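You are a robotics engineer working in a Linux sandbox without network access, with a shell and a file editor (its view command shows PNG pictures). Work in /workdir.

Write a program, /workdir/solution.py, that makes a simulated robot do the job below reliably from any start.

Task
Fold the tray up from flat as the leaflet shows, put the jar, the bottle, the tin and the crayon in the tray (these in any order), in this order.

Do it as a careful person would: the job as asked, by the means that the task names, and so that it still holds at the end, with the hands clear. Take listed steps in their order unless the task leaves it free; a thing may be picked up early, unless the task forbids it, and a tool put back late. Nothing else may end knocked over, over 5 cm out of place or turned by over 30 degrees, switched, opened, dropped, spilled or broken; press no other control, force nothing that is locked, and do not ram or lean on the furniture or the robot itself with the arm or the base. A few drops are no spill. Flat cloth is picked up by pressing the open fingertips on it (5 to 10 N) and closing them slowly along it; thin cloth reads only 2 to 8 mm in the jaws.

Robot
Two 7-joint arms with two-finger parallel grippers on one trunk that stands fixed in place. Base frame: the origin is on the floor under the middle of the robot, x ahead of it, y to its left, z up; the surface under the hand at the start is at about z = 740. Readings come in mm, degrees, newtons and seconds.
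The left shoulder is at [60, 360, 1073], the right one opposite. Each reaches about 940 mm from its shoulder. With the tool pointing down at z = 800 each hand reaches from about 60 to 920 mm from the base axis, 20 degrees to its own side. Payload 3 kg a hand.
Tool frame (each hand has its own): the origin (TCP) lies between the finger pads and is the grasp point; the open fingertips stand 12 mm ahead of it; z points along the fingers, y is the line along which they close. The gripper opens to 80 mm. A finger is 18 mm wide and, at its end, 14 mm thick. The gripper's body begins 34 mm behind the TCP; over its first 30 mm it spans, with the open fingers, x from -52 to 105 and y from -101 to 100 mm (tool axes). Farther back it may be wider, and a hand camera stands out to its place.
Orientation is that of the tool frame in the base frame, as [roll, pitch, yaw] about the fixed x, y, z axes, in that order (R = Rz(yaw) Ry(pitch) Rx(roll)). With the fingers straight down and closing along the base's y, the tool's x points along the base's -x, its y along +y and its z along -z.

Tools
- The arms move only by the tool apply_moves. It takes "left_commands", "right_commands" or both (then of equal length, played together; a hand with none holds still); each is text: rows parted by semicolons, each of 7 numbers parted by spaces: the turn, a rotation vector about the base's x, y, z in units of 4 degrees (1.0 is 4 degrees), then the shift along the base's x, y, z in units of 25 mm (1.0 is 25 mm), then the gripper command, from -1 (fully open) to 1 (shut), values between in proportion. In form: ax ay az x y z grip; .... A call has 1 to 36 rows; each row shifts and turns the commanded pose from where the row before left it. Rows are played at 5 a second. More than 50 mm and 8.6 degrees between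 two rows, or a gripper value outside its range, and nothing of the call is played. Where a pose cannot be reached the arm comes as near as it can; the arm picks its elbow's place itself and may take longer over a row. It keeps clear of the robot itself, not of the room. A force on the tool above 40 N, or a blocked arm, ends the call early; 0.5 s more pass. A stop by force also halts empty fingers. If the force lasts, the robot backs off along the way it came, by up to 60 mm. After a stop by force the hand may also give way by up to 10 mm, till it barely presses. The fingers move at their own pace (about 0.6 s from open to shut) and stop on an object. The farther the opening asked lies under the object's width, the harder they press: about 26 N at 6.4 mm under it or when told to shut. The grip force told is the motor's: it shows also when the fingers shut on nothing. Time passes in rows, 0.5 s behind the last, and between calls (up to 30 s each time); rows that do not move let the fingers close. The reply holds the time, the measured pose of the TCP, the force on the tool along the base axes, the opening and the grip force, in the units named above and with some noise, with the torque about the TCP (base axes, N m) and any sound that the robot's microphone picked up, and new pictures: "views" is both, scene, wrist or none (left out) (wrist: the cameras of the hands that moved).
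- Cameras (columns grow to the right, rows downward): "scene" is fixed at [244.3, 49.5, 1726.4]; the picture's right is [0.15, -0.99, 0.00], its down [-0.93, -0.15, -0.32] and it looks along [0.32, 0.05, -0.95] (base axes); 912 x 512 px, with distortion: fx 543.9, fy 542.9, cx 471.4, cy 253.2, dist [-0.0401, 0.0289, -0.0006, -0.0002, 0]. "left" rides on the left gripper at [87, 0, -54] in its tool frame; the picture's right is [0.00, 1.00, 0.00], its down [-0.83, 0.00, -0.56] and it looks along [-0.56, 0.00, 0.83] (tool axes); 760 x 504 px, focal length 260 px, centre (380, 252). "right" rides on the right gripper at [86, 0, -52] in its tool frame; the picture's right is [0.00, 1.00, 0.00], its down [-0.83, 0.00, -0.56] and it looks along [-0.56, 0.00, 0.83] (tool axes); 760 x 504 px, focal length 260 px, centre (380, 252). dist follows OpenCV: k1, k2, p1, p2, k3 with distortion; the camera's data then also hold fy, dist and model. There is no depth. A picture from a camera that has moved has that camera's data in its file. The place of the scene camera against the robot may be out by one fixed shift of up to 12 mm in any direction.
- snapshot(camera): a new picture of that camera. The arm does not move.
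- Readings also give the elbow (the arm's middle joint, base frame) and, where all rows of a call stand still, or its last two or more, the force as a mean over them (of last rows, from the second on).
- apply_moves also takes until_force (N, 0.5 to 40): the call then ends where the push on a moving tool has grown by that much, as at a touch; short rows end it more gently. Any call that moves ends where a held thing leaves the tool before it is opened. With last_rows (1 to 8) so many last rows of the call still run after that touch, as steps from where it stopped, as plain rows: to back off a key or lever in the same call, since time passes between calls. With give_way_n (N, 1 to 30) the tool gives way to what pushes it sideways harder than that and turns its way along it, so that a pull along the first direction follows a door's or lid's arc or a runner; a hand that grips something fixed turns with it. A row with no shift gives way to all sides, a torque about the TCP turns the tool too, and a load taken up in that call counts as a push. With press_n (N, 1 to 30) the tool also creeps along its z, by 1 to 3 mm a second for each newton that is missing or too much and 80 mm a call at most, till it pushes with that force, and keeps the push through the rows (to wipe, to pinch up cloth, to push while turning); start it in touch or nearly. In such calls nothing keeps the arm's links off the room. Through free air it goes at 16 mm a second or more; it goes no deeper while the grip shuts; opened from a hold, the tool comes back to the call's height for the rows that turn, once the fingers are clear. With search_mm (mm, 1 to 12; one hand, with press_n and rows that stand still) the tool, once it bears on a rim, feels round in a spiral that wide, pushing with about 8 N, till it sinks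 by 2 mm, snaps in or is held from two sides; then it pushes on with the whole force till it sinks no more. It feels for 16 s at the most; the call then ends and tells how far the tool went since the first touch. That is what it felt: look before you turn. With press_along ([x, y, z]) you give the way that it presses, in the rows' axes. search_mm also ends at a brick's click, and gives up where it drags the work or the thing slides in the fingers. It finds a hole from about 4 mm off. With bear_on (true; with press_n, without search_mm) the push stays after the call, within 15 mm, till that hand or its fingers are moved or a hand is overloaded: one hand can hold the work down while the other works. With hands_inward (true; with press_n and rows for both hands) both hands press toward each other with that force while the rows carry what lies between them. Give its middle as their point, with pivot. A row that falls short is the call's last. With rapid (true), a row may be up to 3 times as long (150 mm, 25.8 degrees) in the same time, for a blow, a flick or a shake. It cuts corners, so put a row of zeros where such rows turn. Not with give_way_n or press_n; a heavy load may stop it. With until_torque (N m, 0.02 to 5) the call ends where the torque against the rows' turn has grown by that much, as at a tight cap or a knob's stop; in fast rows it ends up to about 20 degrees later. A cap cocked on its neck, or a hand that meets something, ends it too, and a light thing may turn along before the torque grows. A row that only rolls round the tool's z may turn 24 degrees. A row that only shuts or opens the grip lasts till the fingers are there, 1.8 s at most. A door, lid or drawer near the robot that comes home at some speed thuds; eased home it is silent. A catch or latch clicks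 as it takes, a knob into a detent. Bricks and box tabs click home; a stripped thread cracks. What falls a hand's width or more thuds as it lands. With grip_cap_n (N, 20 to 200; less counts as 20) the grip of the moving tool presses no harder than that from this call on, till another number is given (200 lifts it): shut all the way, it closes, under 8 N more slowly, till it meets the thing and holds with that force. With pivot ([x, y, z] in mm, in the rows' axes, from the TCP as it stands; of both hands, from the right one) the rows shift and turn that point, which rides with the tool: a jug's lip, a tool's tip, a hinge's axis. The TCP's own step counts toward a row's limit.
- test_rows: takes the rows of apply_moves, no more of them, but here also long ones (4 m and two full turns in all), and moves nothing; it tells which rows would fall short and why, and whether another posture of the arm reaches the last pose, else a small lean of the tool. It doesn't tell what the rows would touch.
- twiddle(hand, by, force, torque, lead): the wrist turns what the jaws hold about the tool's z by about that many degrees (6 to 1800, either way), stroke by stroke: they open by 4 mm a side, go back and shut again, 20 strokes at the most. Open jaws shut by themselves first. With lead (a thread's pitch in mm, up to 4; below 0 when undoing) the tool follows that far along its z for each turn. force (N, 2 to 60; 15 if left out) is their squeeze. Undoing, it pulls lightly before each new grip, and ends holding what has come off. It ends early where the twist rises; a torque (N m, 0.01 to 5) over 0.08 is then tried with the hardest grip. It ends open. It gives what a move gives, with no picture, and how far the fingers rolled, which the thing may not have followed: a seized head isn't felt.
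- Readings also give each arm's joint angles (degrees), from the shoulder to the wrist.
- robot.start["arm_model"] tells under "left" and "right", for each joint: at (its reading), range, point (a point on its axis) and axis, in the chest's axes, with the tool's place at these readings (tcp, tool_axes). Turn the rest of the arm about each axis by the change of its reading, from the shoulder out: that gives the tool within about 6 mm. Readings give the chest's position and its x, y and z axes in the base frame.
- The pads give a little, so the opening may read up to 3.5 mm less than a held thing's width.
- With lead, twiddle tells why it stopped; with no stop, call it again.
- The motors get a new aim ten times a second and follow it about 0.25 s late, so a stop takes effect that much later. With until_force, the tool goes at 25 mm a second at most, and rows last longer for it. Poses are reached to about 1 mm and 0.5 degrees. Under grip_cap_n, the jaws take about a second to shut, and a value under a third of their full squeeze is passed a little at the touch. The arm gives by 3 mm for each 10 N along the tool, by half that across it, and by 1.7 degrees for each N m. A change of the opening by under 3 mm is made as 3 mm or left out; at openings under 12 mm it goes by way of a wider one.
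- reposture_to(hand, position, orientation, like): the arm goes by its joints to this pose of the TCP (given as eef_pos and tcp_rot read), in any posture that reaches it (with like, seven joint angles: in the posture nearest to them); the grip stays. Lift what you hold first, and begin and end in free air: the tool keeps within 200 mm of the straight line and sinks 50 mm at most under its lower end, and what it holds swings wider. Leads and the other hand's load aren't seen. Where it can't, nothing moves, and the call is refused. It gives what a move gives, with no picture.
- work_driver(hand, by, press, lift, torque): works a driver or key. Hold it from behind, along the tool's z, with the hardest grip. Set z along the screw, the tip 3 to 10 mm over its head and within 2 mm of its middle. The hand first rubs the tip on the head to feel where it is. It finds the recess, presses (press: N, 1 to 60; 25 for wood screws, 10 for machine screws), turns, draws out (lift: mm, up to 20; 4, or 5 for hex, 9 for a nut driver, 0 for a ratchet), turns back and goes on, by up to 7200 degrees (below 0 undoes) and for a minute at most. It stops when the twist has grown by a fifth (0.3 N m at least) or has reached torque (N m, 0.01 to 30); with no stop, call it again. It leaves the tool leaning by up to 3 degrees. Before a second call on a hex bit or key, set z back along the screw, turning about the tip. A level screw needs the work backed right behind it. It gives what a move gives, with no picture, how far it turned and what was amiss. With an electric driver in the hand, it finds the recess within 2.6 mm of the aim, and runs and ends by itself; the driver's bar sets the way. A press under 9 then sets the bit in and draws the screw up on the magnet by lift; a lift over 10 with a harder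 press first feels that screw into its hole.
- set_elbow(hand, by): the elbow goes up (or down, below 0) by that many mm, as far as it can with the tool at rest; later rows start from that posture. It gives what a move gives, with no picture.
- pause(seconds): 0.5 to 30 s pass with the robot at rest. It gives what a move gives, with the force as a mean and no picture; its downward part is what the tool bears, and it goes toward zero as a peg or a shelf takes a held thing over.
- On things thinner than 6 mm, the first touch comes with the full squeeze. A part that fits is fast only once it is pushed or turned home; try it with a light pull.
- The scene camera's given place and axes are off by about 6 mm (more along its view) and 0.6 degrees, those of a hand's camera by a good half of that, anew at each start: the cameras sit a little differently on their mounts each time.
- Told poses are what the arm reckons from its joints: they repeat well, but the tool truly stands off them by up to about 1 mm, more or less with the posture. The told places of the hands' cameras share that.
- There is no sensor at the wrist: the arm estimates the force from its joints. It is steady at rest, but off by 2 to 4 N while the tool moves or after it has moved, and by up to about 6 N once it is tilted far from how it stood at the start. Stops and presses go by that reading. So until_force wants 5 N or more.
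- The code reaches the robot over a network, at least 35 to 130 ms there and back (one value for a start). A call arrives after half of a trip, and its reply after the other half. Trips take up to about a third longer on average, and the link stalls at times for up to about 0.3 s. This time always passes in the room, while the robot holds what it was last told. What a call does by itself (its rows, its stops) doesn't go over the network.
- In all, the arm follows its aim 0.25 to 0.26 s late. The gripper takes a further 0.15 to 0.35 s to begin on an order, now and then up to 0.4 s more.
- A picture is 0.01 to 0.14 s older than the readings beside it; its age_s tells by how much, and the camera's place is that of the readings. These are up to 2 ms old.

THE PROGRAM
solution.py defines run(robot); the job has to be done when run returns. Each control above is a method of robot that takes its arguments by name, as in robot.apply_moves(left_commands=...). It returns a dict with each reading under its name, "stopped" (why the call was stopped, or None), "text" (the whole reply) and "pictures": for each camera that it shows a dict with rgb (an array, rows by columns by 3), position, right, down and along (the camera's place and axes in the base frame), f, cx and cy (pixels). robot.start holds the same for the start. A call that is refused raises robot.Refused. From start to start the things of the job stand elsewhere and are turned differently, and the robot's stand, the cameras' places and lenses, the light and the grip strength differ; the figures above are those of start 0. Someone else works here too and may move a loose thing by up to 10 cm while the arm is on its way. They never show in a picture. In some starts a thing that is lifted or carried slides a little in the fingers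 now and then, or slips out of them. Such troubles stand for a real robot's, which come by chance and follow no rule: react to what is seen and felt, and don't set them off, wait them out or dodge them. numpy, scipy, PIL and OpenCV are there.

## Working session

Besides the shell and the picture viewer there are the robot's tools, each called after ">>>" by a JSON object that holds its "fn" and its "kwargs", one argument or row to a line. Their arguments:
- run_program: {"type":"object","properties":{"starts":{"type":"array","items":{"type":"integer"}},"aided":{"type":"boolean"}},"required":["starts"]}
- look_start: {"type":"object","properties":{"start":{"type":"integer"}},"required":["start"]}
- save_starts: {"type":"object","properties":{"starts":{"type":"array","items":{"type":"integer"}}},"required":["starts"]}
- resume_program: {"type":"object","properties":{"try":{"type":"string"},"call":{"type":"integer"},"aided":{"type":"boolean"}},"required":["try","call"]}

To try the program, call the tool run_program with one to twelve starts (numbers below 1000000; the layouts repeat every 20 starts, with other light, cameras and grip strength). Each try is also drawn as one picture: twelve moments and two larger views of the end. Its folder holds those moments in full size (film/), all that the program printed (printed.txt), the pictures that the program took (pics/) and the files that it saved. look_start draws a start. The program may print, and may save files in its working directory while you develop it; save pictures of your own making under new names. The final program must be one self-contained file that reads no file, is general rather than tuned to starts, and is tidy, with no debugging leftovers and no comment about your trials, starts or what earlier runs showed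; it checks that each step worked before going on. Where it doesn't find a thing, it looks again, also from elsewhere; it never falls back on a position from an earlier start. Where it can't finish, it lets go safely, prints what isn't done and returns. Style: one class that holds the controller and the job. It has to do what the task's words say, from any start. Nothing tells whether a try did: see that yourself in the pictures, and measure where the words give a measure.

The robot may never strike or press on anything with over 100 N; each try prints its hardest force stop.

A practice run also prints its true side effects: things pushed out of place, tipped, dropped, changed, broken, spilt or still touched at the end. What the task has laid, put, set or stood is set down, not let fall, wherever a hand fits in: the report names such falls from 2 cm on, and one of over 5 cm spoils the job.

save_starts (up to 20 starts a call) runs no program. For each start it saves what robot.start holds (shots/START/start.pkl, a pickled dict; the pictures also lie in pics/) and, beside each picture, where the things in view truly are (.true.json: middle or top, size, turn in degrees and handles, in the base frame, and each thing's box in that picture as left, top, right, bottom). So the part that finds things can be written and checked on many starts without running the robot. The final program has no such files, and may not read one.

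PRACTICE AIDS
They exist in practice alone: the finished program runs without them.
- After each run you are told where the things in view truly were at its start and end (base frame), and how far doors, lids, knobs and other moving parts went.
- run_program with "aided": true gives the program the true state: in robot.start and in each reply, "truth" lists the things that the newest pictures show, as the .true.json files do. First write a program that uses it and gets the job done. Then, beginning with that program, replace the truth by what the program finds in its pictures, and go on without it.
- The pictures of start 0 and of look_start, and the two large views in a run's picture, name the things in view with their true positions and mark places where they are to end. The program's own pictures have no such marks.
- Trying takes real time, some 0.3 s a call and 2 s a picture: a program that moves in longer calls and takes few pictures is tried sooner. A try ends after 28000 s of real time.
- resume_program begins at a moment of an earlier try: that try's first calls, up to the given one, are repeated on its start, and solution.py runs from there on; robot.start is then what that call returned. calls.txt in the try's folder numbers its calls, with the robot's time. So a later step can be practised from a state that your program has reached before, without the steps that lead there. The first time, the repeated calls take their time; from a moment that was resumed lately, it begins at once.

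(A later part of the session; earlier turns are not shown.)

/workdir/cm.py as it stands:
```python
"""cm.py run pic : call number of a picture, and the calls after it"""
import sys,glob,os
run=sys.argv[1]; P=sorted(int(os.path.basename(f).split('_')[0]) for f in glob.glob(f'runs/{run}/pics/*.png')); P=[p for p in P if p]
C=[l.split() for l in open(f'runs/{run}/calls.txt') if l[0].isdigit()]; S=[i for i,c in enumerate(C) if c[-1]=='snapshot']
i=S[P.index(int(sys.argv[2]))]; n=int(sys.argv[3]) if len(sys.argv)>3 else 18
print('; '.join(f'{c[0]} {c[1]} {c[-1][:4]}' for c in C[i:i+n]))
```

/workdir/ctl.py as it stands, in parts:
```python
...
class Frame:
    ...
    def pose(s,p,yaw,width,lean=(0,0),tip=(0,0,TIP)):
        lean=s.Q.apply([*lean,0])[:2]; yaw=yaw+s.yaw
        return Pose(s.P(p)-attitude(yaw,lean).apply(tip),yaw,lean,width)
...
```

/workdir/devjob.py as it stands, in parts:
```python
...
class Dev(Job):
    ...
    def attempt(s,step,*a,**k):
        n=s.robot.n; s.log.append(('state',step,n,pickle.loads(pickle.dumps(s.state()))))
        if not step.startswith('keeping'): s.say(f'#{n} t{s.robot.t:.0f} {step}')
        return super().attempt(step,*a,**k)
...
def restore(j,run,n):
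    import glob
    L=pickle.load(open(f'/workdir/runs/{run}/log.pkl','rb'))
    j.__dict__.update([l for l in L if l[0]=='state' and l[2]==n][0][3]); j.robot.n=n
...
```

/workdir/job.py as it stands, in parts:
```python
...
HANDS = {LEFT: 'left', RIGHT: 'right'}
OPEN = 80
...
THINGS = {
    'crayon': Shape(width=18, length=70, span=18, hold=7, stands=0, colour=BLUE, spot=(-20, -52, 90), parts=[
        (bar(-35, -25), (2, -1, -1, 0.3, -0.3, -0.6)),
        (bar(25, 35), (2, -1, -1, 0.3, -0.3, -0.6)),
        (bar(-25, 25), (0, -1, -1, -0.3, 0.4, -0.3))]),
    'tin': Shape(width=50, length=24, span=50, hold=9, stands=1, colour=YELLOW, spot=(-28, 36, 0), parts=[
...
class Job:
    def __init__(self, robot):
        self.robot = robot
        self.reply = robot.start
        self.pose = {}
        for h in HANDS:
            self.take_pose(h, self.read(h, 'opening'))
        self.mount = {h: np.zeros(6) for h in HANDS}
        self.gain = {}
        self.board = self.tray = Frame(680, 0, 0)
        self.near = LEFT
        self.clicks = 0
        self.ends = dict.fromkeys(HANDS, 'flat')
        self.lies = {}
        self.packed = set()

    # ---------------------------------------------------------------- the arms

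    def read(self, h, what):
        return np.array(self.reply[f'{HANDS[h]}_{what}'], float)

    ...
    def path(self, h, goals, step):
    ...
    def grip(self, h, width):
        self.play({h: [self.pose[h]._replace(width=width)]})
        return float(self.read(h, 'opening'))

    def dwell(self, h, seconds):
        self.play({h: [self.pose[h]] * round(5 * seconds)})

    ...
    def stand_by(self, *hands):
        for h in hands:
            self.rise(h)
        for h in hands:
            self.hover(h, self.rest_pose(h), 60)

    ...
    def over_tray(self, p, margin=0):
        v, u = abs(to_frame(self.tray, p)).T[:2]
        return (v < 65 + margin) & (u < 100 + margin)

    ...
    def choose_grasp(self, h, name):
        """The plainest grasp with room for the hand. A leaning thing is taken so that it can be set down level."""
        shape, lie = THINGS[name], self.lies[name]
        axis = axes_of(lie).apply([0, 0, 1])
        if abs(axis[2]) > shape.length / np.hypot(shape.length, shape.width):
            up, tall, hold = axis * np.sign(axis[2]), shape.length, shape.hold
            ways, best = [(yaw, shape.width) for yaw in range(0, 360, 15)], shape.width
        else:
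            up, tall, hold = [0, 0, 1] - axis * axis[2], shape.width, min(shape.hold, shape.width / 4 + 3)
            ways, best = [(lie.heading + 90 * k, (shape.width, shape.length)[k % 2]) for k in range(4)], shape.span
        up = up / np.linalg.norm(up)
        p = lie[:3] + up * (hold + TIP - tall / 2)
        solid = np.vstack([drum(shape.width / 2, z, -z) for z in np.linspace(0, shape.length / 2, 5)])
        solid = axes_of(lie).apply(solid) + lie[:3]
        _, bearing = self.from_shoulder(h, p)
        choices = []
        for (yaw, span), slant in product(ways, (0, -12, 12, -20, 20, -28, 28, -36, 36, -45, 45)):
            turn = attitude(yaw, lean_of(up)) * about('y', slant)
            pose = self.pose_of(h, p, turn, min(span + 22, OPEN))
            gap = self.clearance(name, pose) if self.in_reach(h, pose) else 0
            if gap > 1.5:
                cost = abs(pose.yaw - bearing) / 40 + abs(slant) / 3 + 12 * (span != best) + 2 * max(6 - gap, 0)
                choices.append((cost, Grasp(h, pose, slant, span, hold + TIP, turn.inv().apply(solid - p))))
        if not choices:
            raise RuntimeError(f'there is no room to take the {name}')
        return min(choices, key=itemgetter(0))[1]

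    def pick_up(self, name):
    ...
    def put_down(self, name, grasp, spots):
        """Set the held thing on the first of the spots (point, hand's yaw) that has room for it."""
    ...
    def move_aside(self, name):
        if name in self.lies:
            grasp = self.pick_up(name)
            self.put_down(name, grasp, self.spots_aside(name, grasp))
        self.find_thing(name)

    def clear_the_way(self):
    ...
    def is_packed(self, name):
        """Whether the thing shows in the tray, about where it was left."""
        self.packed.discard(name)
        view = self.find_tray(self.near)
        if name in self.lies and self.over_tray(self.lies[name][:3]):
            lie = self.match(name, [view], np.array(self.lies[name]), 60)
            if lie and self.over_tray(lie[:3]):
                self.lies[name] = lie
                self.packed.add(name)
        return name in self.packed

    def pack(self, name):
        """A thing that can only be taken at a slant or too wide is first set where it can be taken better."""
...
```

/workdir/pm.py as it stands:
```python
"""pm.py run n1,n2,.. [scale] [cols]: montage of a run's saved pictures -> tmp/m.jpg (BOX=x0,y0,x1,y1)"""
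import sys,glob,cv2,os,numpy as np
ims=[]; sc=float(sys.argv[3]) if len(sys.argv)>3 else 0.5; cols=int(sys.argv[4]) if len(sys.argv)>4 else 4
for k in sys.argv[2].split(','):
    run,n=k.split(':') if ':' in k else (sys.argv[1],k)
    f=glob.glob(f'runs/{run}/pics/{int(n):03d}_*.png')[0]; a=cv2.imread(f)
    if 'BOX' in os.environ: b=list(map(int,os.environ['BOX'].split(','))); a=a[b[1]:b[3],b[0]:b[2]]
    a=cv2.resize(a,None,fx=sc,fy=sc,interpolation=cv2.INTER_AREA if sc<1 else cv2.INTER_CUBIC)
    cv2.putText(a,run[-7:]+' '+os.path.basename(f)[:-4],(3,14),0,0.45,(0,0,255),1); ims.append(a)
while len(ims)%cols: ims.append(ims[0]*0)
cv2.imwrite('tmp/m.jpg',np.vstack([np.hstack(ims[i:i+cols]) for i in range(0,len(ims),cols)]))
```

>>> {"fn": "run_program", "kwargs": {
  "starts": [64,66,68,69,71,74],
  "aided": false
}}

```text
start 64: the program ran to its end; ended at 991 s after 564 calls; force stops 0; side effects: none; picture: runs/068_start64/film.png
truly, at the start (base frame, mm): tray middle [658.0, 41.0, 759.0], turned -90.0 degrees; jar middle [817.0, 283.0, 784.0], turned -125.0 degrees; tray inside top [662.0, 41.0, 761.0], turned -90.0 degrees; bottle middle [786.0, -271.0, 784.0], turned 117.0 degrees; tin middle [533.0, 359.0, 770.0], turned 179.0 degrees; crayon middle [551.0, -250.0, 767.0], turned 115.0 degrees; tray left inner wall middle [658.0, 243.0, 759.0], turned to 0.0 degrees (shut 90.0, open 0.0); tray left wall top middle [658.0, 211.0, 759.0], turned to 0.0 degrees (shut 90.0, open 0.0); tray left outer wall middle [658.0, 179.0, 759.0], turned to 0.0 degrees (shut 90.0, open 0.0); tray left front ear middle [564.0, 176.0, 759.0], turned to 0.0 degrees (shut 90.0, open 0.0); tray right front ear middle [564.0, -93.0, 759.0], turned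 to 0.0 degrees (shut 90.0, open 0.0); tray left back ear middle [752.0, 176.0, 759.0], turned to 0.0 degrees (shut 90.0, open 0.0); tray right inner wall middle [658.0, -161.0, 759.0], turned to 0.0 degrees (shut 90.0, open 0.0); tray right wall top middle [658.0, -129.0, 759.0], turned to 0.0 degrees (shut 90.0, open 0.0); tray right outer wall middle [658.0, -96.0, 759.0], turned to 0.0 degrees (shut 90.0, open 0.0); tray front wall middle [562.0, 41.0, 759.0], turned to 0.0 degrees (shut 90.0, open 0.0)
truly, at the end (base frame, mm): tray middle [586.0, 43.0, 759.0], turned 90.0 degrees; jar middle [620.0, 80.0, 787.0], turned -110.0 degrees; tray inside top [582.0, 43.0, 761.0], turned 90.0 degrees; bottle middle [618.0, 0.0, 787.0], turned 117.0 degrees; tin middle [561.0, 77.0, 773.0], turned 179.0 degrees; crayon middle [568.0, -12.0, 770.0], turned -89.0 degrees; tray right wall top middle [586.0, 148.0, 818.0], turned to 88.9 degrees (shut 90.0, open 0.0); tray left wall top middle [587.0, -62.0, 817.0], turned to 90.8 degrees (shut 90.0, open 0.0); tray right outer wall middle [586.0, 151.0, 789.0], turned to 89.5 degrees (shut 90.0, open 0.0); tray left outer wall middle [587.0, -66.0, 789.0], turned to 89.5 degrees (shut 90.0, open 0.0); tray right inner wall middle [586.0, 144.0, 789.0], turned to 90.3 degrees (shut 90.0, open 0.0); tray left inner wall middle [587.0, -59.0, 789.0], turned to 88.5 degrees (shut 90.0, open 0.0); tray back wall middle [520.0, 42.0, 789.0], turned to 90.1 degrees (shut 90.0, open 0.0); tray front wall middle [653.0, 43.0, 789.0], turned to 89.6 degrees (shut 90.0, open 0.0)
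truly, parts that move: tray left inner wall turns from 90 (shut) to 0 (open) degrees: 0 at the start, 0 to 106.5 on the way, 88.5 at the end; tray left wall top turns from 90 (shut) to 0 (open) degrees: 0 at the start, 0 to 99.6 on the way, 90.8 at the end; tray left outer wall turns from 90 (shut) to 0 (open) degrees: 0 at the start, 0 to 90.4 on the way, 89.5 at the end; tray left front ear turns from 90 (shut) to 0 (open) degrees: 0 at the start, -21.8 to 146.9 on the way, 89.6 at the end; tray right front ear turns from 90 (shut) to 0 (open) degrees: 0 at the start, -21.8 to 148 on the way, 89.6 at the end; tray left back ear turns from 90 (shut) to 0 (open) degrees: 0 at the start, -22.8 to 147.4 on the way, 89.6 at the end; tray right inner wall turns from 90 (shut) to 0 (open) degrees: 0 at the start, -0.1 to 109.9 on the way, 90.3 at the end; tray right wall top turns from 90 (shut) to 0 (open) degrees: 0 at the start, -0.1 to 89.6 on the way, 88.9 at the end
The tray is folded and holds all four things.

start 66: the program ran to its end; ended at 954 s after 535 calls; force stops 0; side effects: none; picture: runs/068_start66/film.png
truly, at the start (base frame, mm): tray middle [750.0, 58.0, 759.0], turned -91.0 degrees; jar middle [884.0, 339.0, 784.0], turned -35.0 degrees; tray inside top [754.0, 58.0, 761.0], turned -91.0 degrees; bottle middle [850.0, -227.0, 784.0], turned 98.0 degrees; tin middle [622.0, 310.0, 770.0], turned -96.0 degrees; crayon middle [695.0, -270.0, 767.0], turned -171.0 degrees; tray left front ear middle [658.0, 194.0, 759.0], turned to 0.0 degrees (shut 90.0, open 0.0); tray left inner wall middle [754.0, 259.0, 759.0], turned to 0.0 degrees (shut 90.0, open 0.0); tray left wall top middle [753.0, 227.0, 759.0], turned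 to 0.0 degrees (shut 90.0, open 0.0); tray left outer wall middle [753.0, 195.0, 759.0], turned to 0.0 degrees (shut 90.0, open 0.0); tray front wall middle [655.0, 59.0, 759.0], turned to 0.0 degrees (shut 90.0, open 0.0); tray right inner wall middle [747.0, -144.0, 759.0], turned to 0.0 degrees (shut 90.0, open 0.0); tray right wall top middle [747.0, -112.0, 759.0], turned to 0.0 degrees (shut 90.0, open 0.0); tray right front ear middle [654.0, -75.0, 759.0], turned to 0.0 degrees (shut 90.0, open 0.0); tray right outer wall middle [748.0, -80.0, 759.0], turned to 0.0 degrees (shut 90.0, open 0.0); tray left back ear middle [847.0, 191.0, 759.0], turned to 0.0 degrees (shut 90.0, open 0.0)
truly, at the end (base frame, mm): tray middle [680.0, 61.0, 759.0], turned 89.0 degrees; jar middle [711.0, 99.0, 787.0], turned -37.0 degrees; tray inside top [676.0, 61.0, 761.0], turned 89.0 degrees; bottle middle [712.0, 21.0, 787.0], turned 65.0 degrees; tin middle [653.0, 98.0, 773.0], turned -98.0 degrees; crayon middle [659.0, 11.0, 770.0], turned -91.0 degrees; tray right wall top middle [682.0, 166.0, 818.0], turned to 89.1 degrees (shut 90.0, open 0.0); tray left wall top middle [678.0, -44.0, 818.0], turned to 90.3 degrees (shut 90.0, open 0.0); tray right outer wall middle [682.0, 170.0, 789.0], turned to 89.5 degrees (shut 90.0, open 0.0); tray left outer wall middle [678.0, -48.0, 789.0], turned to 89.5 degrees (shut 90.0, open 0.0); tray right inner wall middle [682.0, 162.0, 789.0], turned to 90.2 degrees (shut 90.0, open 0.0); tray left inner wall middle [678.0, -40.0, 789.0], turned to 89.0 degrees (shut 90.0, open 0.0); tray back wall middle [613.0, 62.0, 789.0], turned to 90.2 degrees (shut 90.0, open 0.0); tray front wall middle [747.0, 60.0, 789.0], turned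 to 89.5 degrees (shut 90.0, open 0.0)
truly, parts that move: tray left front ear turns from 90 (shut) to 0 (open) degrees: 0 at the start, -18.5 to 147.6 on the way, 89.6 at the end; tray left inner wall turns from 90 (shut) to 0 (open) degrees: 0 at the start, 0 to 109.2 on the way, 89 at the end; tray left wall top turns from 90 (shut) to 0 (open) degrees: 0 at the start, 0 to 99.8 on the way, 90.3 at the end; tray left outer wall turns from 90 (shut) to 0 (open) degrees: 0 at the start, 0 to 90.4 on the way, 89.5 at the end; tray front wall turns from 90 (shut) to 0 (open) degrees: 0 at the start, 0 to 142.9 on the way, 89.5 at the end; tray right inner wall turns from 90 (shut) to 0 (open) degrees: 0 at the start, 0 to 111.6 on the way, 90.2 at the end; tray right wall top turns from 90 (shut) to 0 (open) degrees: 0 at the start, 0 to 90.2 on the way, 89.1 at the end; tray right front ear turns from 90 (shut) to 0 (open) degrees: 0 at the start, -18.5 to 146 on the way, 89.6 at the end
The tray is folded and holds all four things.

start 68: the program ran to its end; ended at 966 s after 548 calls; force stops 0; side effects: none; picture: runs/068_start68/film.png
truly, at the start (base frame, mm): tray middle [693.0, -69.0, 759.0], turned -93.0 degrees; jar middle [862.0, 153.0, 784.0], turned -31.0 degrees; tray inside top [697.0, -69.0, 761.0], turned -93.0 degrees; bottle middle [832.0, -359.0, 784.0], turned -79.0 degrees; tin middle [592.0, 158.0, 770.0], turned 131.0 degrees; crayon middle [563.0, -377.0, 767.0], turned -175.0 degrees; tray right front ear middle [593.0, -199.0, 759.0], turned to 0.0 degrees (shut 90.0, open 0.0); tray left front ear middle [605.0, 70.0, 759.0], turned to 0.0 degrees (shut 90.0, open 0.0); tray left inner wall middle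 [703.0, 132.0, 759.0], turned to 0.0 degrees (shut 90.0, open 0.0); tray left wall top middle [701.0, 101.0, 759.0], turned to 0.0 degrees (shut 90.0, open 0.0); tray left outer wall middle [700.0, 68.0, 759.0], turned to 0.0 degrees (shut 90.0, open 0.0); tray right wall top middle [685.0, -239.0, 759.0], turned to 0.0 degrees (shut 90.0, open 0.0); tray front wall middle [598.0, -65.0, 759.0], turned to 0.0 degrees (shut 90.0, open 0.0); tray right inner wall middle [684.0, -271.0, 759.0], turned to 0.0 degrees (shut 90.0, open 0.0); tray right outer wall middle [687.0, -207.0, 759.0], turned to 0.0 degrees (shut 90.0, open 0.0); tray left back ear middle [794.0, 61.0, 759.0], turned to 0.0 degrees (shut 90.0, open 0.0)
truly, at the end (base frame, mm): tray middle [624.0, -67.0, 759.0], turned 87.0 degrees; jar middle [658.0, -30.0, 787.0], turned -6.0 degrees; tray inside top [620.0, -66.0, 761.0], turned 87.0 degrees; bottle middle [653.0, -110.0, 787.0], turned -81.0 degrees; tin middle [600.0, -28.0, 773.0], turned 156.0 degrees; crayon middle [603.0, -119.0, 770.0], turned -93.0 degrees; tray right wall top middle [628.0, 39.0, 818.0], turned to 89.0 degrees (shut 90.0, open 0.0); tray left wall top middle [619.0, -172.0, 817.0], turned to 91.0 degrees (shut 90.0, open 0.0); tray right outer wall middle [628.0, 42.0, 789.0], turned to 89.5 degrees (shut 90.0, open 0.0); tray left outer wall middle [619.0, -175.0, 789.0], turned to 89.5 degrees (shut 90.0, open 0.0); tray right inner wall middle [628.0, 35.0, 789.0], turned to 90.3 degrees (shut 90.0, open 0.0); tray back wall middle [557.0, -64.0, 789.0], turned to 90.5 degrees (shut 90.0, open 0.0); tray front wall middle [690.0, -70.0, 789.0], turned to 89.6 degrees (shut 90.0, open 0.0)
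truly, parts that move: tray right front ear turns from 90 (shut) to 0 (open) degrees: 0 at the start, -21.3 to 150.1 on the way, 89.6 at the end; tray left front ear turns from 90 (shut) to 0 (open) degrees: 0 at the start, -21.3 to 150.7 on the way, 89.6 at the end; tray left inner wall turns from 90 (shut) to 0 (open) degrees: 0 at the start, 0 to 107.7 on the way, 88.3 at the end; tray left wall top turns from 90 (shut) to 0 (open) degrees: 0 at the start, 0 to 99.7 on the way, 91 at the end; tray left outer wall turns from 90 (shut) to 0 (open) degrees: 0 at the start, 0 to 90.4 on the way, 89.5 at the end; tray right wall top turns from 90 (shut) to 0 (open) degrees: 0 at the start, 0 to 89.7 on the way, 89 at the end; tray front wall turns from 90 (shut) to 0 (open) degrees: 0 at the start, 0 to 143.9 on the way, 89.6 at the end; tray right inner wall turns from 90 (shut) to 0 (open) degrees: 0 at the start, 0 to 110.4 on the way, 90.3 at the end
While putting the jar in the tray: the jar is no longer where it was
The tray is folded and holds all four things.

start 69: the program ran to its end; ended at 878 s after 511 calls; force stops 0; side effects: none; picture: runs/068_start69/film.png
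truly, at the start (base frame, mm): tray middle [702.0, 162.0, 759.0], turned -89.0 degrees; jar middle [783.0, 499.0, 784.0], turned -2.0 degrees; tray inside top [706.0, 162.0, 761.0], turned -89.0 degrees; bottle middle [862.0, -167.0, 784.0], turned 102.0 degrees; tin middle [582.0, 453.0, 770.0], turned 39.0 degrees; crayon middle [637.0, -177.0, 767.0], turned 82.0 degrees; tray right front ear middle [611.0, 25.0, 759.0], turned to 0.0 degrees (shut 90.0, open 0.0); tray right inner wall middle [707.0, -40.0, 759.0], turned to 0.0 degrees (shut 90.0, open 0.0); tray left front ear middle [605.0, 295.0, 759.0], turned to 0.0 degrees (shut 90.0, open 0.0); tray right wall top middle [706.0, -8.0, 759.0], turned to 0.0 degrees (shut 90.0, open 0.0); tray right outer wall middle [705.0, 24.0, 759.0], turned to 0.0 degrees (shut 90.0, open 0.0); tray front wall middle [607.0, 160.0, 759.0], turned to 0.0 degrees (shut 90.0, open 0.0); tray left outer wall middle [699.0, 299.0, 759.0], turned to 0.0 degrees (shut 90.0, open 0.0); tray left wall top middle [699.0, 332.0, 759.0], turned to 0.0 degrees (shut 90.0, open 0.0); tray left inner wall middle [698.0, 364.0, 759.0], turned to 0.0 degrees (shut 90.0, open 0.0); tray right back ear middle [800.0, 29.0, 759.0], turned to 0.0 degrees (shut 90.0, open 0.0)
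truly, at the end (base frame, mm): tray middle [633.0, 161.0, 759.0], turned 91.0 degrees; jar middle [664.0, 201.0, 787.0], turned -16.0 degrees; tray inside top [629.0, 161.0, 761.0], turned 91.0 degrees; bottle middle [667.0, 120.0, 787.0], turned 74.0 degrees; tin middle [606.0, 198.0, 773.0], turned 12.0 degrees; crayon middle [615.0, 107.0, 770.0], turned 91.0 degrees; tray right wall top middle [631.0, 267.0, 818.0], turned to 89.7 degrees (shut 90.0, open 0.0); tray left wall top middle [635.0, 56.0, 818.0], turned to 89.8 degrees (shut 90.0, open 0.0); tray right outer wall middle [631.0, 270.0, 789.0], turned to 89.5 degrees (shut 90.0, open 0.0); tray left outer wall middle [635.0, 53.0, 789.0], turned to 89.5 degrees (shut 90.0, open 0.0); tray right inner wall middle [631.0, 263.0, 789.0], turned to 89.6 degrees (shut 90.0, open 0.0); tray left inner wall middle [635.0, 60.0, 789.0], turned to 89.5 degrees (shut 90.0, open 0.0); tray back wall middle [567.0, 160.0, 789.0], turned to 90.2 degrees (shut 90.0, open 0.0); tray front wall middle [700.0, 163.0, 789.0], turned to 89.4 degrees (shut 90.0, open 0.0)
truly, parts that move: tray right front ear turns from 90 (shut) to 0 (open) degrees: 0 at the start, -19.9 to 147.2 on the way, 89.6 at the end; tray right inner wall turns from 90 (shut) to 0 (open) degrees: 0 at the start, 0 to 110.1 on the way, 89.6 at the end; tray left front ear turns from 90 (shut) to 0 (open) degrees: 0 at the start, -19.9 to 149.7 on the way, 89.6 at the end; tray right wall top turns from 90 (shut) to 0 (open) degrees: 0 at the start, 0 to 90.5 on the way, 89.7 at the end; tray right outer wall turns from 90 (shut) to 0 (open) degrees: 0 at the start, 0 to 90.1 on the way, 89.5 at the end; tray front wall turns from 90 (shut)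 to 0 (open) degrees: 0 at the start, 0 to 143.4 on the way, 89.4 at the end; tray left outer wall turns from 90 (shut) to 0 (open) degrees: 0 at the start, -0.2 to 90.4 on the way, 89.5 at the end; tray left wall top turns from 90 (shut) to 0 (open) degrees: 0 at the start, 0 to 99.8 on the way, 89.8 at the end
The tray is folded and holds all four things.

start 71: the program ran to its end; ended at 927 s after 507 calls; force stops 0; side effects: none; picture: runs/068_start71/film.png
truly, at the start (base frame, mm): tray middle [597.0, -21.0, 759.0], turned -89.0 degrees; jar middle [596.0, 328.0, 784.0], turned 7.0 degrees; tray inside top [601.0, -21.0, 761.0], turned -89.0 degrees; bottle middle [744.0, -327.0, 784.0], turned 63.0 degrees; tin middle [481.0, 267.0, 770.0], turned 131.0 degrees; crayon middle [505.0, -306.0, 767.0], turned -137.0 degrees; tray right wall top middle [600.0, -191.0, 759.0], turned to -0.0 degrees (shut 90.0, open 0.0); tray right inner wall middle [601.0, -223.0, 759.0], turned to -0.0 degrees (shut 90.0, open 0.0); tray right outer wall middle [600.0, -158.0, 759.0], turned to 0.0 degrees (shut 90.0, open 0.0); tray right front ear middle [505.0, -157.0, 759.0], turned to 0.0 degrees (shut 90.0, open 0.0); tray right back ear middle [694.0, -154.0, 759.0], turned to 0.0 degrees (shut 90.0, open 0.0); tray left inner wall middle [593.0, 181.0, 759.0], turned to -0.0 degrees (shut 90.0, open 0.0); tray left wall top middle [594.0, 149.0, 759.0], turned to -0.0 degrees (shut 90.0, open 0.0); tray front wall middle [501.0, -23.0, 759.0], turned to -0.0 degrees (shut 90.0, open 0.0); tray left outer wall middle [595.0, 117.0, 759.0], turned to 0.0 degrees (shut 90.0, open 0.0); touch-up tray board middle [622.0, -20.0, 749.0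], turned -89.0 degrees
truly, at the end (base frame, mm): tray middle [526.0, -22.0, 759.0], turned 91.0 degrees; jar middle [558.0, 15.0, 787.0], turned 8.0 degrees; tray inside top [522.0, -22.0, 761.0], turned 91.0 degrees; bottle middle [556.0, -65.0, 787.0], turned 64.0 degrees; tin middle [498.0, 11.0, 773.0], turned 163.0 degrees; crayon middle [506.0, -77.0, 770.0], turned -89.0 degrees; tray right wall top middle [525.0, 83.0, 817.0], turned to 90.6 degrees (shut 90.0, open 0.0); tray left wall top middle [528.0, -128.0, 817.0], turned to 90.9 degrees (shut 90.0, open 0.0); tray right outer wall middle [525.0, 86.0, 789.0], turned to 89.5 degrees (shut 90.0, open 0.0); tray left outer wall middle [528.0, -131.0, 789.0], turned to 89.5 degrees (shut 90.0, open 0.0); tray right inner wall middle [525.0, 79.0, 789.0], turned to 88.7 degrees (shut 90.0, open 0.0); tray left inner wall middle [528.0, -124.0, 789.0], turned to 88.4 degrees (shut 90.0, open 0.0); tray back wall middle [460.0, -23.0, 789.0], turned to 90.3 degrees (shut 90.0, open 0.0); tray front wall middle [593.0, -21.0, 789.0], turned to 89.6 degrees (shut 90.0, open 0.0)
truly, parts that move: tray right wall top turns from 90 (shut) to 0 (open) degrees: -0 at the start, -0 to 91.5 on the way, 90.6 at the end; tray right inner wall turns from 90 (shut) to 0 (open) degrees: -0 at the start, -0.1 to 109.5 on the way, 88.7 at the end; tray right outer wall turns from 90 (shut) to 0 (open) degrees: 0 at the start, 0 to 90 on the way, 89.5 at the end; tray right front ear turns from 90 (shut) to 0 (open) degrees: 0 at the start, -22.1 to 147.3 on the way, 89.6 at the end; tray right back ear turns from 90 (shut) to 0 (open) degrees: 0 at the start, -23.5 to 149.7 on the way, 89.6 at the end; tray left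 inner wall turns from 90 (shut) to 0 (open) degrees: -0 at the start, -0 to 109.6 on the way, 88.4 at the end; tray left wall top turns from 90 (shut) to 0 (open) degrees: -0 at the start, -0 to 99.7 on the way, 90.9 at the end; tray front wall turns from 90 (shut) to 0 (open) degrees: -0 at the start, -0 to 144.2 on the way, 89.6 at the end
The tray is folded and holds all four things.

start 74: the program ran to its end; ended at 943 s after 493 calls; force stops 0; side effects: none; picture: runs/068_start74/film.png
truly, at the start (base frame, mm): tray middle [653.0, -52.0, 759.0], turned -91.0 degrees; jar middle [821.0, 249.0, 784.0], turned -32.0 degrees; tray inside top [657.0, -52.0, 761.0], turned -91.0 degrees; bottle middle [808.0, -308.0, 784.0], turned -88.0 degrees; tin middle [632.0, 240.0, 770.0], turned 180.0 degrees; crayon middle [543.0, -302.0, 767.0], turned -99.0 degrees; tray left inner wall middle [655.0, 150.0, 759.0], turned to 0.0 degrees (shut 90.0, open 0.0); tray left wall top middle [655.0, 118.0, 759.0], turned to 0.0 degrees (shut 90.0, open 0.0); tray left outer wall middle [655.0, 85.0, 759.0], turned to 0.0 degrees (shut 90.0, open 0.0); tray left front ear middle [560.0, 84.0, 759.0], turned to 0.0 degrees (shut 90.0, open 0.0); tray left back ear middle [749.0, 81.0, 759.0], turned to 0.0 degrees (shut 90.0, open 0.0); tray right inner wall middle [650.0, -254.0, 759.0], turned to 0.0 degrees (shut 90.0, open 0.0); tray right front ear middle [557.0, -185.0, 759.0], turned to 0.0 degrees (shut 90.0, open 0.0); tray front wall middle [557.0, -51.0, 759.0], turned to 0.0 degrees (shut 90.0, open 0.0); tray right wall top middle [651.0, -222.0, 759.0], turned to 0.0 degrees (shut 90.0, open 0.0); touch-up tray board middle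 [678.0, -52.0, 749.0], turned -91.0 degrees
truly, at the end (base frame, mm): tray middle [583.0, -52.0, 759.0], turned 89.0 degrees; jar middle [615.0, -14.0, 787.0], turned -18.0 degrees; tray inside top [579.0, -51.0, 761.0], turned 89.0 degrees; bottle middle [617.0, -94.0, 787.0], turned -90.0 degrees; tin middle [557.0, -14.0, 773.0], turned -169.0 degrees; crayon middle [561.0, -103.0, 770.0], turned -91.0 degrees; tray left wall top middle [581.0, -157.0, 817.0], turned to 90.4 degrees (shut 90.0, open 0.0); tray right wall top middle [585.0, 54.0, 818.0], turned to 88.1 degrees (shut 90.0, open 0.0); tray left outer wall middle [581.0, -160.0, 789.0], turned to 89.5 degrees (shut 90.0, open 0.0); tray right outer wall middle [585.0, 57.0, 789.0], turned to 89.5 degrees (shut 90.0, open 0.0); tray left inner wall middle [581.0, -153.0, 789.0], turned to 88.9 degrees (shut 90.0, open 0.0); tray right inner wall middle [585.0, 50.0, 789.0], turned to 91.2 degrees (shut 90.0, open 0.0); tray back wall middle [517.0, -50.0, 789.0], turned to 90.5 degrees (shut 90.0, open 0.0); tray front wall middle [650.0, -53.0, 789.0], turned to 89.6 degrees (shut 90.0, open 0.0)
truly, parts that move: tray left inner wall turns from 90 (shut) to 0 (open) degrees: 0 at the start, 0 to 107.9 on the way, 88.9 at the end; tray left wall top turns from 90 (shut) to 0 (open) degrees: 0 at the start, 0 to 99.6 on the way, 90.4 at the end; tray left outer wall turns from 90 (shut) to 0 (open) degrees: 0 at the start, -0.1 to 90.4 on the way, 89.5 at the end; tray left front ear turns from 90 (shut) to 0 (open) degrees: 0 at the start, -22.3 to 147.2 on the way, 89.6 at the end; tray left back ear turns from 90 (shut) to 0 (open) degrees: 0 at the start, -22.9 to 148.6 on the way, 89.6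 at the end; tray right inner wall turns from 90 (shut) to 0 (open) degrees: 0 at the start, 0 to 112.4 on the way, 91.2 at the end; tray right front ear turns from 90 (shut) to 0 (open) degrees: 0 at the start, -22.3 to 148 on the way, 89.6 at the end; tray front wall turns from 90 (shut) to 0 (open) degrees: 0 at the start, 0 to 144.3 on the way, 89.6 at the end
While keeping the crayon out of the way: the crayon is not in the fingers
While keeping the crayon out of the way: stopped in row 9 (right hand): the held thing left the tool; the commanded pose is now the measured one
The tray is folded and holds all four things.
```

```bash
cd /workdir && for r in 068_start74 068_start68 067_start57; do echo $r; ls runs/$r/pics/*.png | xargs -n1 basename | sed 's/.png//; s/_left/L/; s/_right/R/; s/_scene/S/' | tr '\n' ' '; echo; done
```

```text
068_start74
000L 000R 000S 004L 006R 013L 015R 019L 022L 028R 031R 038L 040R 045R 049R 053R 069R 072R 077R 081R 084R 104R 118R 124R 150R 155L 157R 162R 179R 185R 208R 214L 242L 247R 276R 281L 283R 287L 325L 330R 366R 371R 387R 392R 398R 401R 404R 423R 428R 433L 436L 439L 458R 463R 468R 471R 475R 490R 495R 501L 504L 507L 522R 528R 533R 538R 543R 
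068_start68
000L 000R 000S 004L 006R 012L 014R 018L 021L 026R 030R 037L 039R 044R 047R 051R 070R 073R 078L 082L 085L 103L 107L 112R 126R 132R 158R 163L 165R 170R 187R 193R 216R 222L 250L 255R 284R 289L 291R 295L 334L 339R 377R 382R 398R 403R 409R 412R 415R 434R 439R 444L 447L 450L 467R 472R 477R 480R 483R 499R 504R 509L 513L 516L 525R 530L 533L 536L 552R 557L 560L 563L 579R 584R 589R 594R 599R 
067_start57
000L 000R 000S 004L 006R 012L 014R 018L 021L 026R 030R 037L 039R 044L 048L 051L 072L 076L 081L 095L 101L 128L 133L 135R 140L 158L 163L 188L 194L 223L 229R 257R 262L 265R 269L 315L 320R 359R 365L 380L 386L 391R 394R 397R 416L 421L 426L 430L 433L 447L 452L 455L 459L 477L 483L 488R 491R 494R 511L 516L 521L 524L 527L 544L 549L 554L 559L 564L 
```

```bash
cd /workdir && python pm.py 068_start74 45,49,53,69,72,77,81,84,104,118,068_start68:509,068_start68:513,068_start68:516,068_start68:525,068_start68:530,068_start68:533,067_start57:426,067_start57:433,067_start57:447,067_start57:455 0.5 4 && for p in 53 84; do python cm.py 068_start74 $p 22; done; python cm.py 067_start57 433 16
```

```text
42 75.2 snap; 43 77.2 appl; 44 81.0 appl; 45 82.2 appl; 46 83.3 appl; 47 85.0 appl; 48 85.8 appl; 49 87.5 appl; 50 88.7 appl; 51 90.7 appl; 52 91.6 appl; 53 95.0 appl; 54 96.0 appl; 55 96.2 snap; 56 97.6 appl; 57 98.7 appl; 58 98.8 snap; 59 100.7 appl; 60 102.5 appl; 61 103.6 appl; 62 103.7 snap; 63 105.2 appl
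68 112.0 snap; 69 113.9 appl; 70 117.8 appl; 71 119.1 appl; 72 120.1 appl; 73 121.4 appl; 74 123.7 appl; 75 125.3 appl; 76 126.2 appl; 77 127.8 appl; 78 129.0 appl; 79 130.1 appl; 80 131.0 appl; 81 132.6 appl; 82 136.3 repo; 83 137.4 appl; 84 137.5 snap; 85 141.9 repo; 86 146.5 repo; 87 148.0 appl; 88 149.8 appl; 89 150.8 appl
386 717.0 snap; 387 718.1 appl; 388 721.9 appl; 389 723.8 appl; 390 725.0 appl; 391 726.6 appl; 392 727.6 appl; 393 729.2 appl; 394 730.8 appl; 395 731.6 appl; 396 732.4 appl; 397 734.1 appl; 398 737.4 repo; 399 738.4 appl; 400 738.5 snap; 401 742.2 repo
```

View /workdir/tmp/m.jpg

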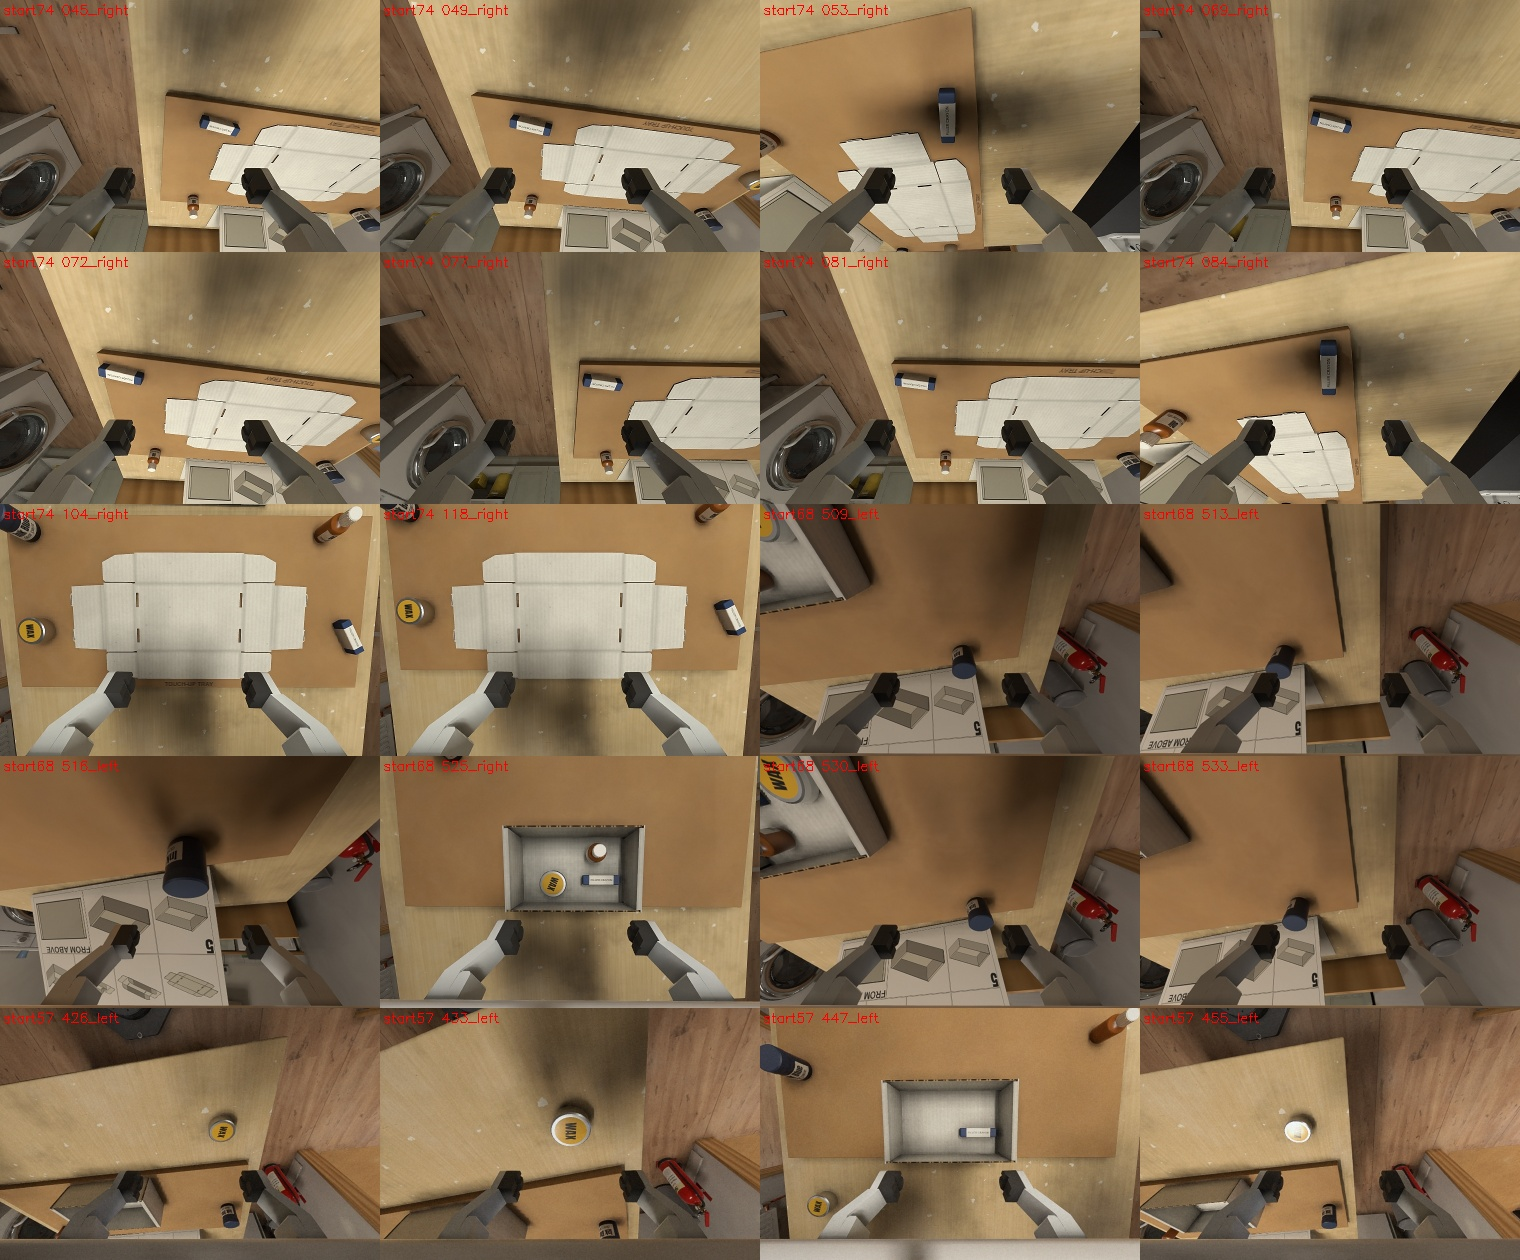

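```bash
cd /workdir; grep -l "left the tool" runs/*/printed.txt | while read f; do echo $f; grep "left the tool" $f | cut -c1-170; done | tail -60
```

```text
runs/028_start0/printed.txt
  STOP stopped in row 3 (left hand): the held thing left the tool; the commanded pose is now the 
runs/039_start26/printed.txt
While putting the crayon in the tray: stopped in row 4 (right hand): the held thing left the tool; the commanded pose is now the measured one
runs/040_start13/printed.txt
#424 While putting the tin in the tray: stopped in row 3 (left hand): the held thing left the tool; the commanded pose is now the measured one
runs/043_start9/printed.txt
RuntimeError: stopped in row 1 (left hand): the held thing left the tool; the commanded pose is now the measured one
runs/046_start8/printed.txt
#273 While closing: stopped in row 3 (left hand): the held thing left the tool; the commanded pose is now the measured one
!! #273 While closing: stopped in row 3 (left hand): the held thing left the tool; the commanded pose is now the measured one
runs/048_start5/printed.txt
#47 While keeping the crayon out of the way: stopped in row 3 (right hand): the held thing left the tool; the commanded pose is now the measured one
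runs/051_start39/printed.txt
#46 While keeping the crayon out of the way: stopped in row 2 (right hand): the held thing left the tool; the commanded pose is now the measured one
runs/054_start39/printed.txt
#317 While closing: stopped in row 3 (left hand): the held thing left the tool; the commanded pose is now the measured one
!! #317 While closing: stopped in row 3 (left hand): the held thing left the tool; the commanded pose is now the measured one
runs/055_start46/printed.txt
While putting the crayon in the tray: stopped in row 3 (right hand): the held thing left the tool; the commanded pose is now the measured one
runs/067_start57/printed.txt
While putting the tin in the tray: stopped in row 2 (left hand): the held thing left the tool; the commanded pose is now the measured one
runs/068_start74/printed.txt
While keeping the crayon out of the way: stopped in row 9 (right hand): the held thing left the tool; the commanded pose is now the measured one
```

```bash
cd /workdir && for f in $(ls runs/05[6-9]*/log.txt runs/060*/log.txt 2>/dev/null); do echo $f; grep -E "^#.*putting" $f | head -4 | tr '\n' ';'; echo; done; cat drv.py; cat runs/055_start45/printed.txt | cut -c1-200
```

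```text
runs/056_start40/log.txt

runs/057_start40/log.txt

runs/058_start40/log.txt

runs/059_start41/log.txt

runs/059_start50/log.txt

runs/060_start47/log.txt

import sys; sys.path.insert(0,'/workdir')
from devjob import *
def run(robot): Dev(robot).run()
The tray is folded and holds all four things.
```

```bash
cd /workdir && for f in $(ls runs/0[4-6]*/log.pkl 2>/dev/null); do d=$(dirname $f); n=$(grep -E "^#.*putting" $d/log.txt 2>/dev/null | head -4 | cut -c1-36 | tr '\n' ';'); [ -n "$n" ] && echo $d $n; done | tail -12
```

```text
runs/040_start13 #370 t679 putting the crayon in the ;#404 t732 putting the tin in the tra;#465 t824 putting the bottle in the ;#496 t873 putting the jar in the tra;
runs/040_start7 #314 t608 putting the crayon in the ;#375 t706 putting the tin in the tra;#407 t760 putting the bottle in the ;#438 t813 putting the jar in the tra;
runs/048_start1 #323 t615 putting the crayon in the ;#357 t669 putting the tin in the tra;#390 t725 putting the bottle in the ;#441 t800 putting the jar in the tra;
runs/048_start10 #349 t656 putting the crayon in the ;#383 t709 putting the tin in the tra;#415 t763 putting the bottle in the ;#446 t814 putting the jar in the tra;
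runs/048_start18 #352 t656 putting the crayon in the ;#386 t712 putting the tin in the tra;#420 t765 putting the bottle in the ;#452 t818 putting the jar in the tra;
runs/048_start3 #329 t595 putting the crayon in the ;#363 t649 putting the tin in the tra;#397 t700 putting the bottle in the ;#428 t748 putting the jar in the tra;
runs/048_start5 #421 t715 putting the crayon in the ;#455 t767 putting the tin in the tra;#489 t818 putting the bottle in the ;#546 t906 putting the jar in the tra;
runs/048_start6 #358 t628 putting the crayon in the ;#392 t682 putting the tin in the tra;#425 t732 putting the bottle in the ;#482 t822 putting the jar in the tra;
```

```bash
cd /workdir && cat > solution.py <<'EOF'
import sys; sys.path.insert(0,'/workdir')
from devjob import *
class D(Dev):
    todo=set(THINGS)
    def say(s,*a): print(*a) if 'tray v' not in a[0] else 0
    def touch_down(s,h,d):
        n=s.now
        if n in s.todo and s.over_tray(s.pose[h].p):
            s.todo.discard(n); s.grip(h,OPEN); s.dwell(h,1); raise RuntimeError('let fall')
        return super().touch_down(h,d)
def run(robot):
    j=D(robot); job.print=print; p=dict(j.pose); restore(j,'048_start3',329); j.pose=p
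    for name in ('crayon','bottle'):
        j.now=name; j.attempt(f'putting the {name} in the tray', j.is_packed, j.pack, name, tries=4)
    j.stand_by(*HANDS)
EOF
```

```text
(no output)
```

>>> {"fn": "resume_program", "kwargs": {
  "try": "048_start3",
  "call": 329,
  "aided": true
}}

```text
start 3: the program ran to its end; ended at 695 s after 68 calls; force stops 0; side effects: touch up bottle was dropped, not set down; touch up crayon was dropped, not set down; bottle was let fall 7 cm into its place; crayon was let fall 7 cm into its place; picture: runs/069_start3/film.png
truly, at the start (base frame, mm): tray middle [706.0, 117.0, 759.0], turned -90.0 degrees; jar middle [825.0, 462.0, 784.0], turned 122.0 degrees; tray inside top [710.0, 117.0, 761.0], turned -90.0 degrees; bottle middle [755.0, -160.0, 784.0], turned -127.0 degrees; tin middle [622.0, 386.0, 770.0], turned 76.0 degrees; crayon middle [659.0, -210.0, 767.0], turned 159.0 degrees; tray left front ear middle [612.0, 252.0, 759.0], turned to 0.0 degrees (shut 90.0, open 0.0); tray left inner wall middle [706.0, 319.0, 759.0], turned to -0.0 degrees (shut 90.0, open 0.0); tray left wall top middle [706.0, 287.0, 759.0], turned to -0.0 degrees (shut 90.0, open 0.0); tray left outer wall middle [706.0, 255.0, 759.0], turned to 0.0 degrees (shut 90.0, open 0.0); tray front wall middle [610.0, 117.0, 759.0], turned to -0.0 degrees (shut 90.0, open 0.0); tray left back ear middle [800.0, 252.0, 759.0], turned to 0.0 degrees (shut 90.0, open 0.0); touch-up tray board middle [731.0, 117.0, 749.0], turned -90.0 degrees; tray right front ear middle [611.0, -17.0, 759.0], turned to 0.0 degrees (shut 90.0, open 0.0); tray back wall middle [801.0, 117.0, 759.0], turned to -0.0 degrees (shut 90.0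, open 0.0); tray right wall top middle [706.0, -53.0, 759.0], turned to -0.0 degrees (shut 90.0, open 0.0)
truly, at the end (base frame, mm): tray middle [635.0, 117.0, 759.0], turned 90.0 degrees; jar middle [825.0, 462.0, 784.0], turned 122.0 degrees; tray inside top [631.0, 117.0, 761.0], turned 90.0 degrees; bottle middle [666.0, 74.0, 787.0], turned -143.0 degrees; tin middle [722.0, 407.0, 770.0], turned 76.0 degrees; crayon middle [616.0, 65.0, 770.0], turned -91.0 degrees; tray left wall top middle [635.0, 12.0, 818.0], turned to 90.4 degrees (shut 90.0, open 0.0); tray right wall top middle [636.0, 223.0, 818.0], turned to 87.7 degrees (shut 90.0, open 0.0); tray left outer wall middle [635.0, 9.0, 789.0], turned to 89.5 degrees (shut 90.0, open 0.0); tray right outer wall middle [636.0, 226.0, 789.0], turned to 89.5 degrees (shut 90.0, open 0.0); tray left inner wall middle [635.0, 16.0, 789.0], turned to 88.9 degrees (shut 90.0, open 0.0); tray right inner wall middle [636.0, 219.0, 789.0], turned to 91.5 degrees (shut 90.0, open 0.0); tray right front ear middle [673.0, 222.0, 788.0], turned to 89.6 degrees (shut 90.0, open 0.0); tray back wall middle [569.0, 118.0, 789.0], turned to 90.2 degrees (shut 90.0, open 0.0); tray front wall middle [702.0, 117.0, 789.0], turned to 89.4 degrees (shut 90.0, open 0.0)
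truly, parts that move: tray left front ear turns from 90 (shut) to 0 (open) degrees: 0 at the start, -19.2 to 147.2 on the way, 89.6 at the end; tray left inner wall turns from 90 (shut) to 0 (open) degrees: -0 at the start, -0.1 to 106.1 on the way, 88.9 at the end; tray left wall top turns from 90 (shut) to 0 (open) degrees: -0 at the start, -0 to 99.8 on the way, 90.4 at the end; tray left outer wall turns from 90 (shut) to 0 (open) degrees: 0 at the start, -0.1 to 90.4 on the way, 89.5 at the end; tray front wall turns from 90 (shut) to 0 (open) degrees: -0 at the start, -0 to 143.2 on the way, 89.4 at the end; tray left back ear turns from 90 (shut) to 0 (open) degrees: 0 at the start, -22 to 147.2 on the way, 89.6 at the end; tray right front ear turns from 90 (shut) to 0 (open) degrees: 0 at the start, -19.2 to 147.9 on the way, 89.6 at the end; tray back wall turns from 90 (shut) to 0 (open) degrees: -0 at the start, -0 to 144.2 on the way, 90.2 at the end
#329 t0 putting the crayon in the tray
  crayon v-70 u-328 z9 h160 t90 q0.48 err [ 0.5 -0.1  0. ]
   grasp yaw-20 lean[ 0. -0.] slant0 span18
While putting the crayon in the tray: let fall
#362 t644 putting the bottle in the tray
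  bottle v24 u-277 z26 h0 t0 q0.38 err [-1.1  0.2  0. ]
   grasp yaw15 lean[-0. -0.] slant0 span33
While putting the bottle in the tray: let fall
```

```bash
cd /workdir && python - <<'EOF'
s=open('job.py').read()
def rep(a,b):
    global s
    assert s.count(a)==1,a
    s=s.replace(a,b)
rep("""        self.packed = set()

    # ----""","""        self.packed = set()
        self.unseated = None

    # ----""")
rep("""        up = up / np.linalg.norm(up)
        p = lie[:3]""","""        if self.over_tray(lie[:3]):  # the gripper's body has to stay over the rim
            hold = max(hold, 14)
        up = up / np.linalg.norm(up)
        p = lie[:3]""")
rep('''        """Whether the thing shows in the tray, about where it was left."""''','''        """Whether the thing shows in the tray, about where it was left. One that fell in is to be set down anew."""''')
rep("""        return name in self.packed

""","""        return name in self.packed and name != self.unseated

""")
rep("""        grasp = self.pick_up(name)
        spots = self.spots_aside if grasp.slant or grasp.span > THINGS[name].span else self.spots_in_tray
        self.put_down(name, grasp, spots(name, grasp))
""","""        self.unseated = None
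        grasp = self.pick_up(name)
        spots = self.spots_aside if grasp.slant or grasp.span > THINGS[name].span else self.spots_in_tray
        self.unseated = name
        self.put_down(name, grasp, spots(name, grasp))
        self.unseated = None
""")
open('job.py','w').write(s)
EOF
sed -i "s/for name in ('crayon','bottle'):/for name in THINGS:/" solution.py
```

```text
(no output)
```

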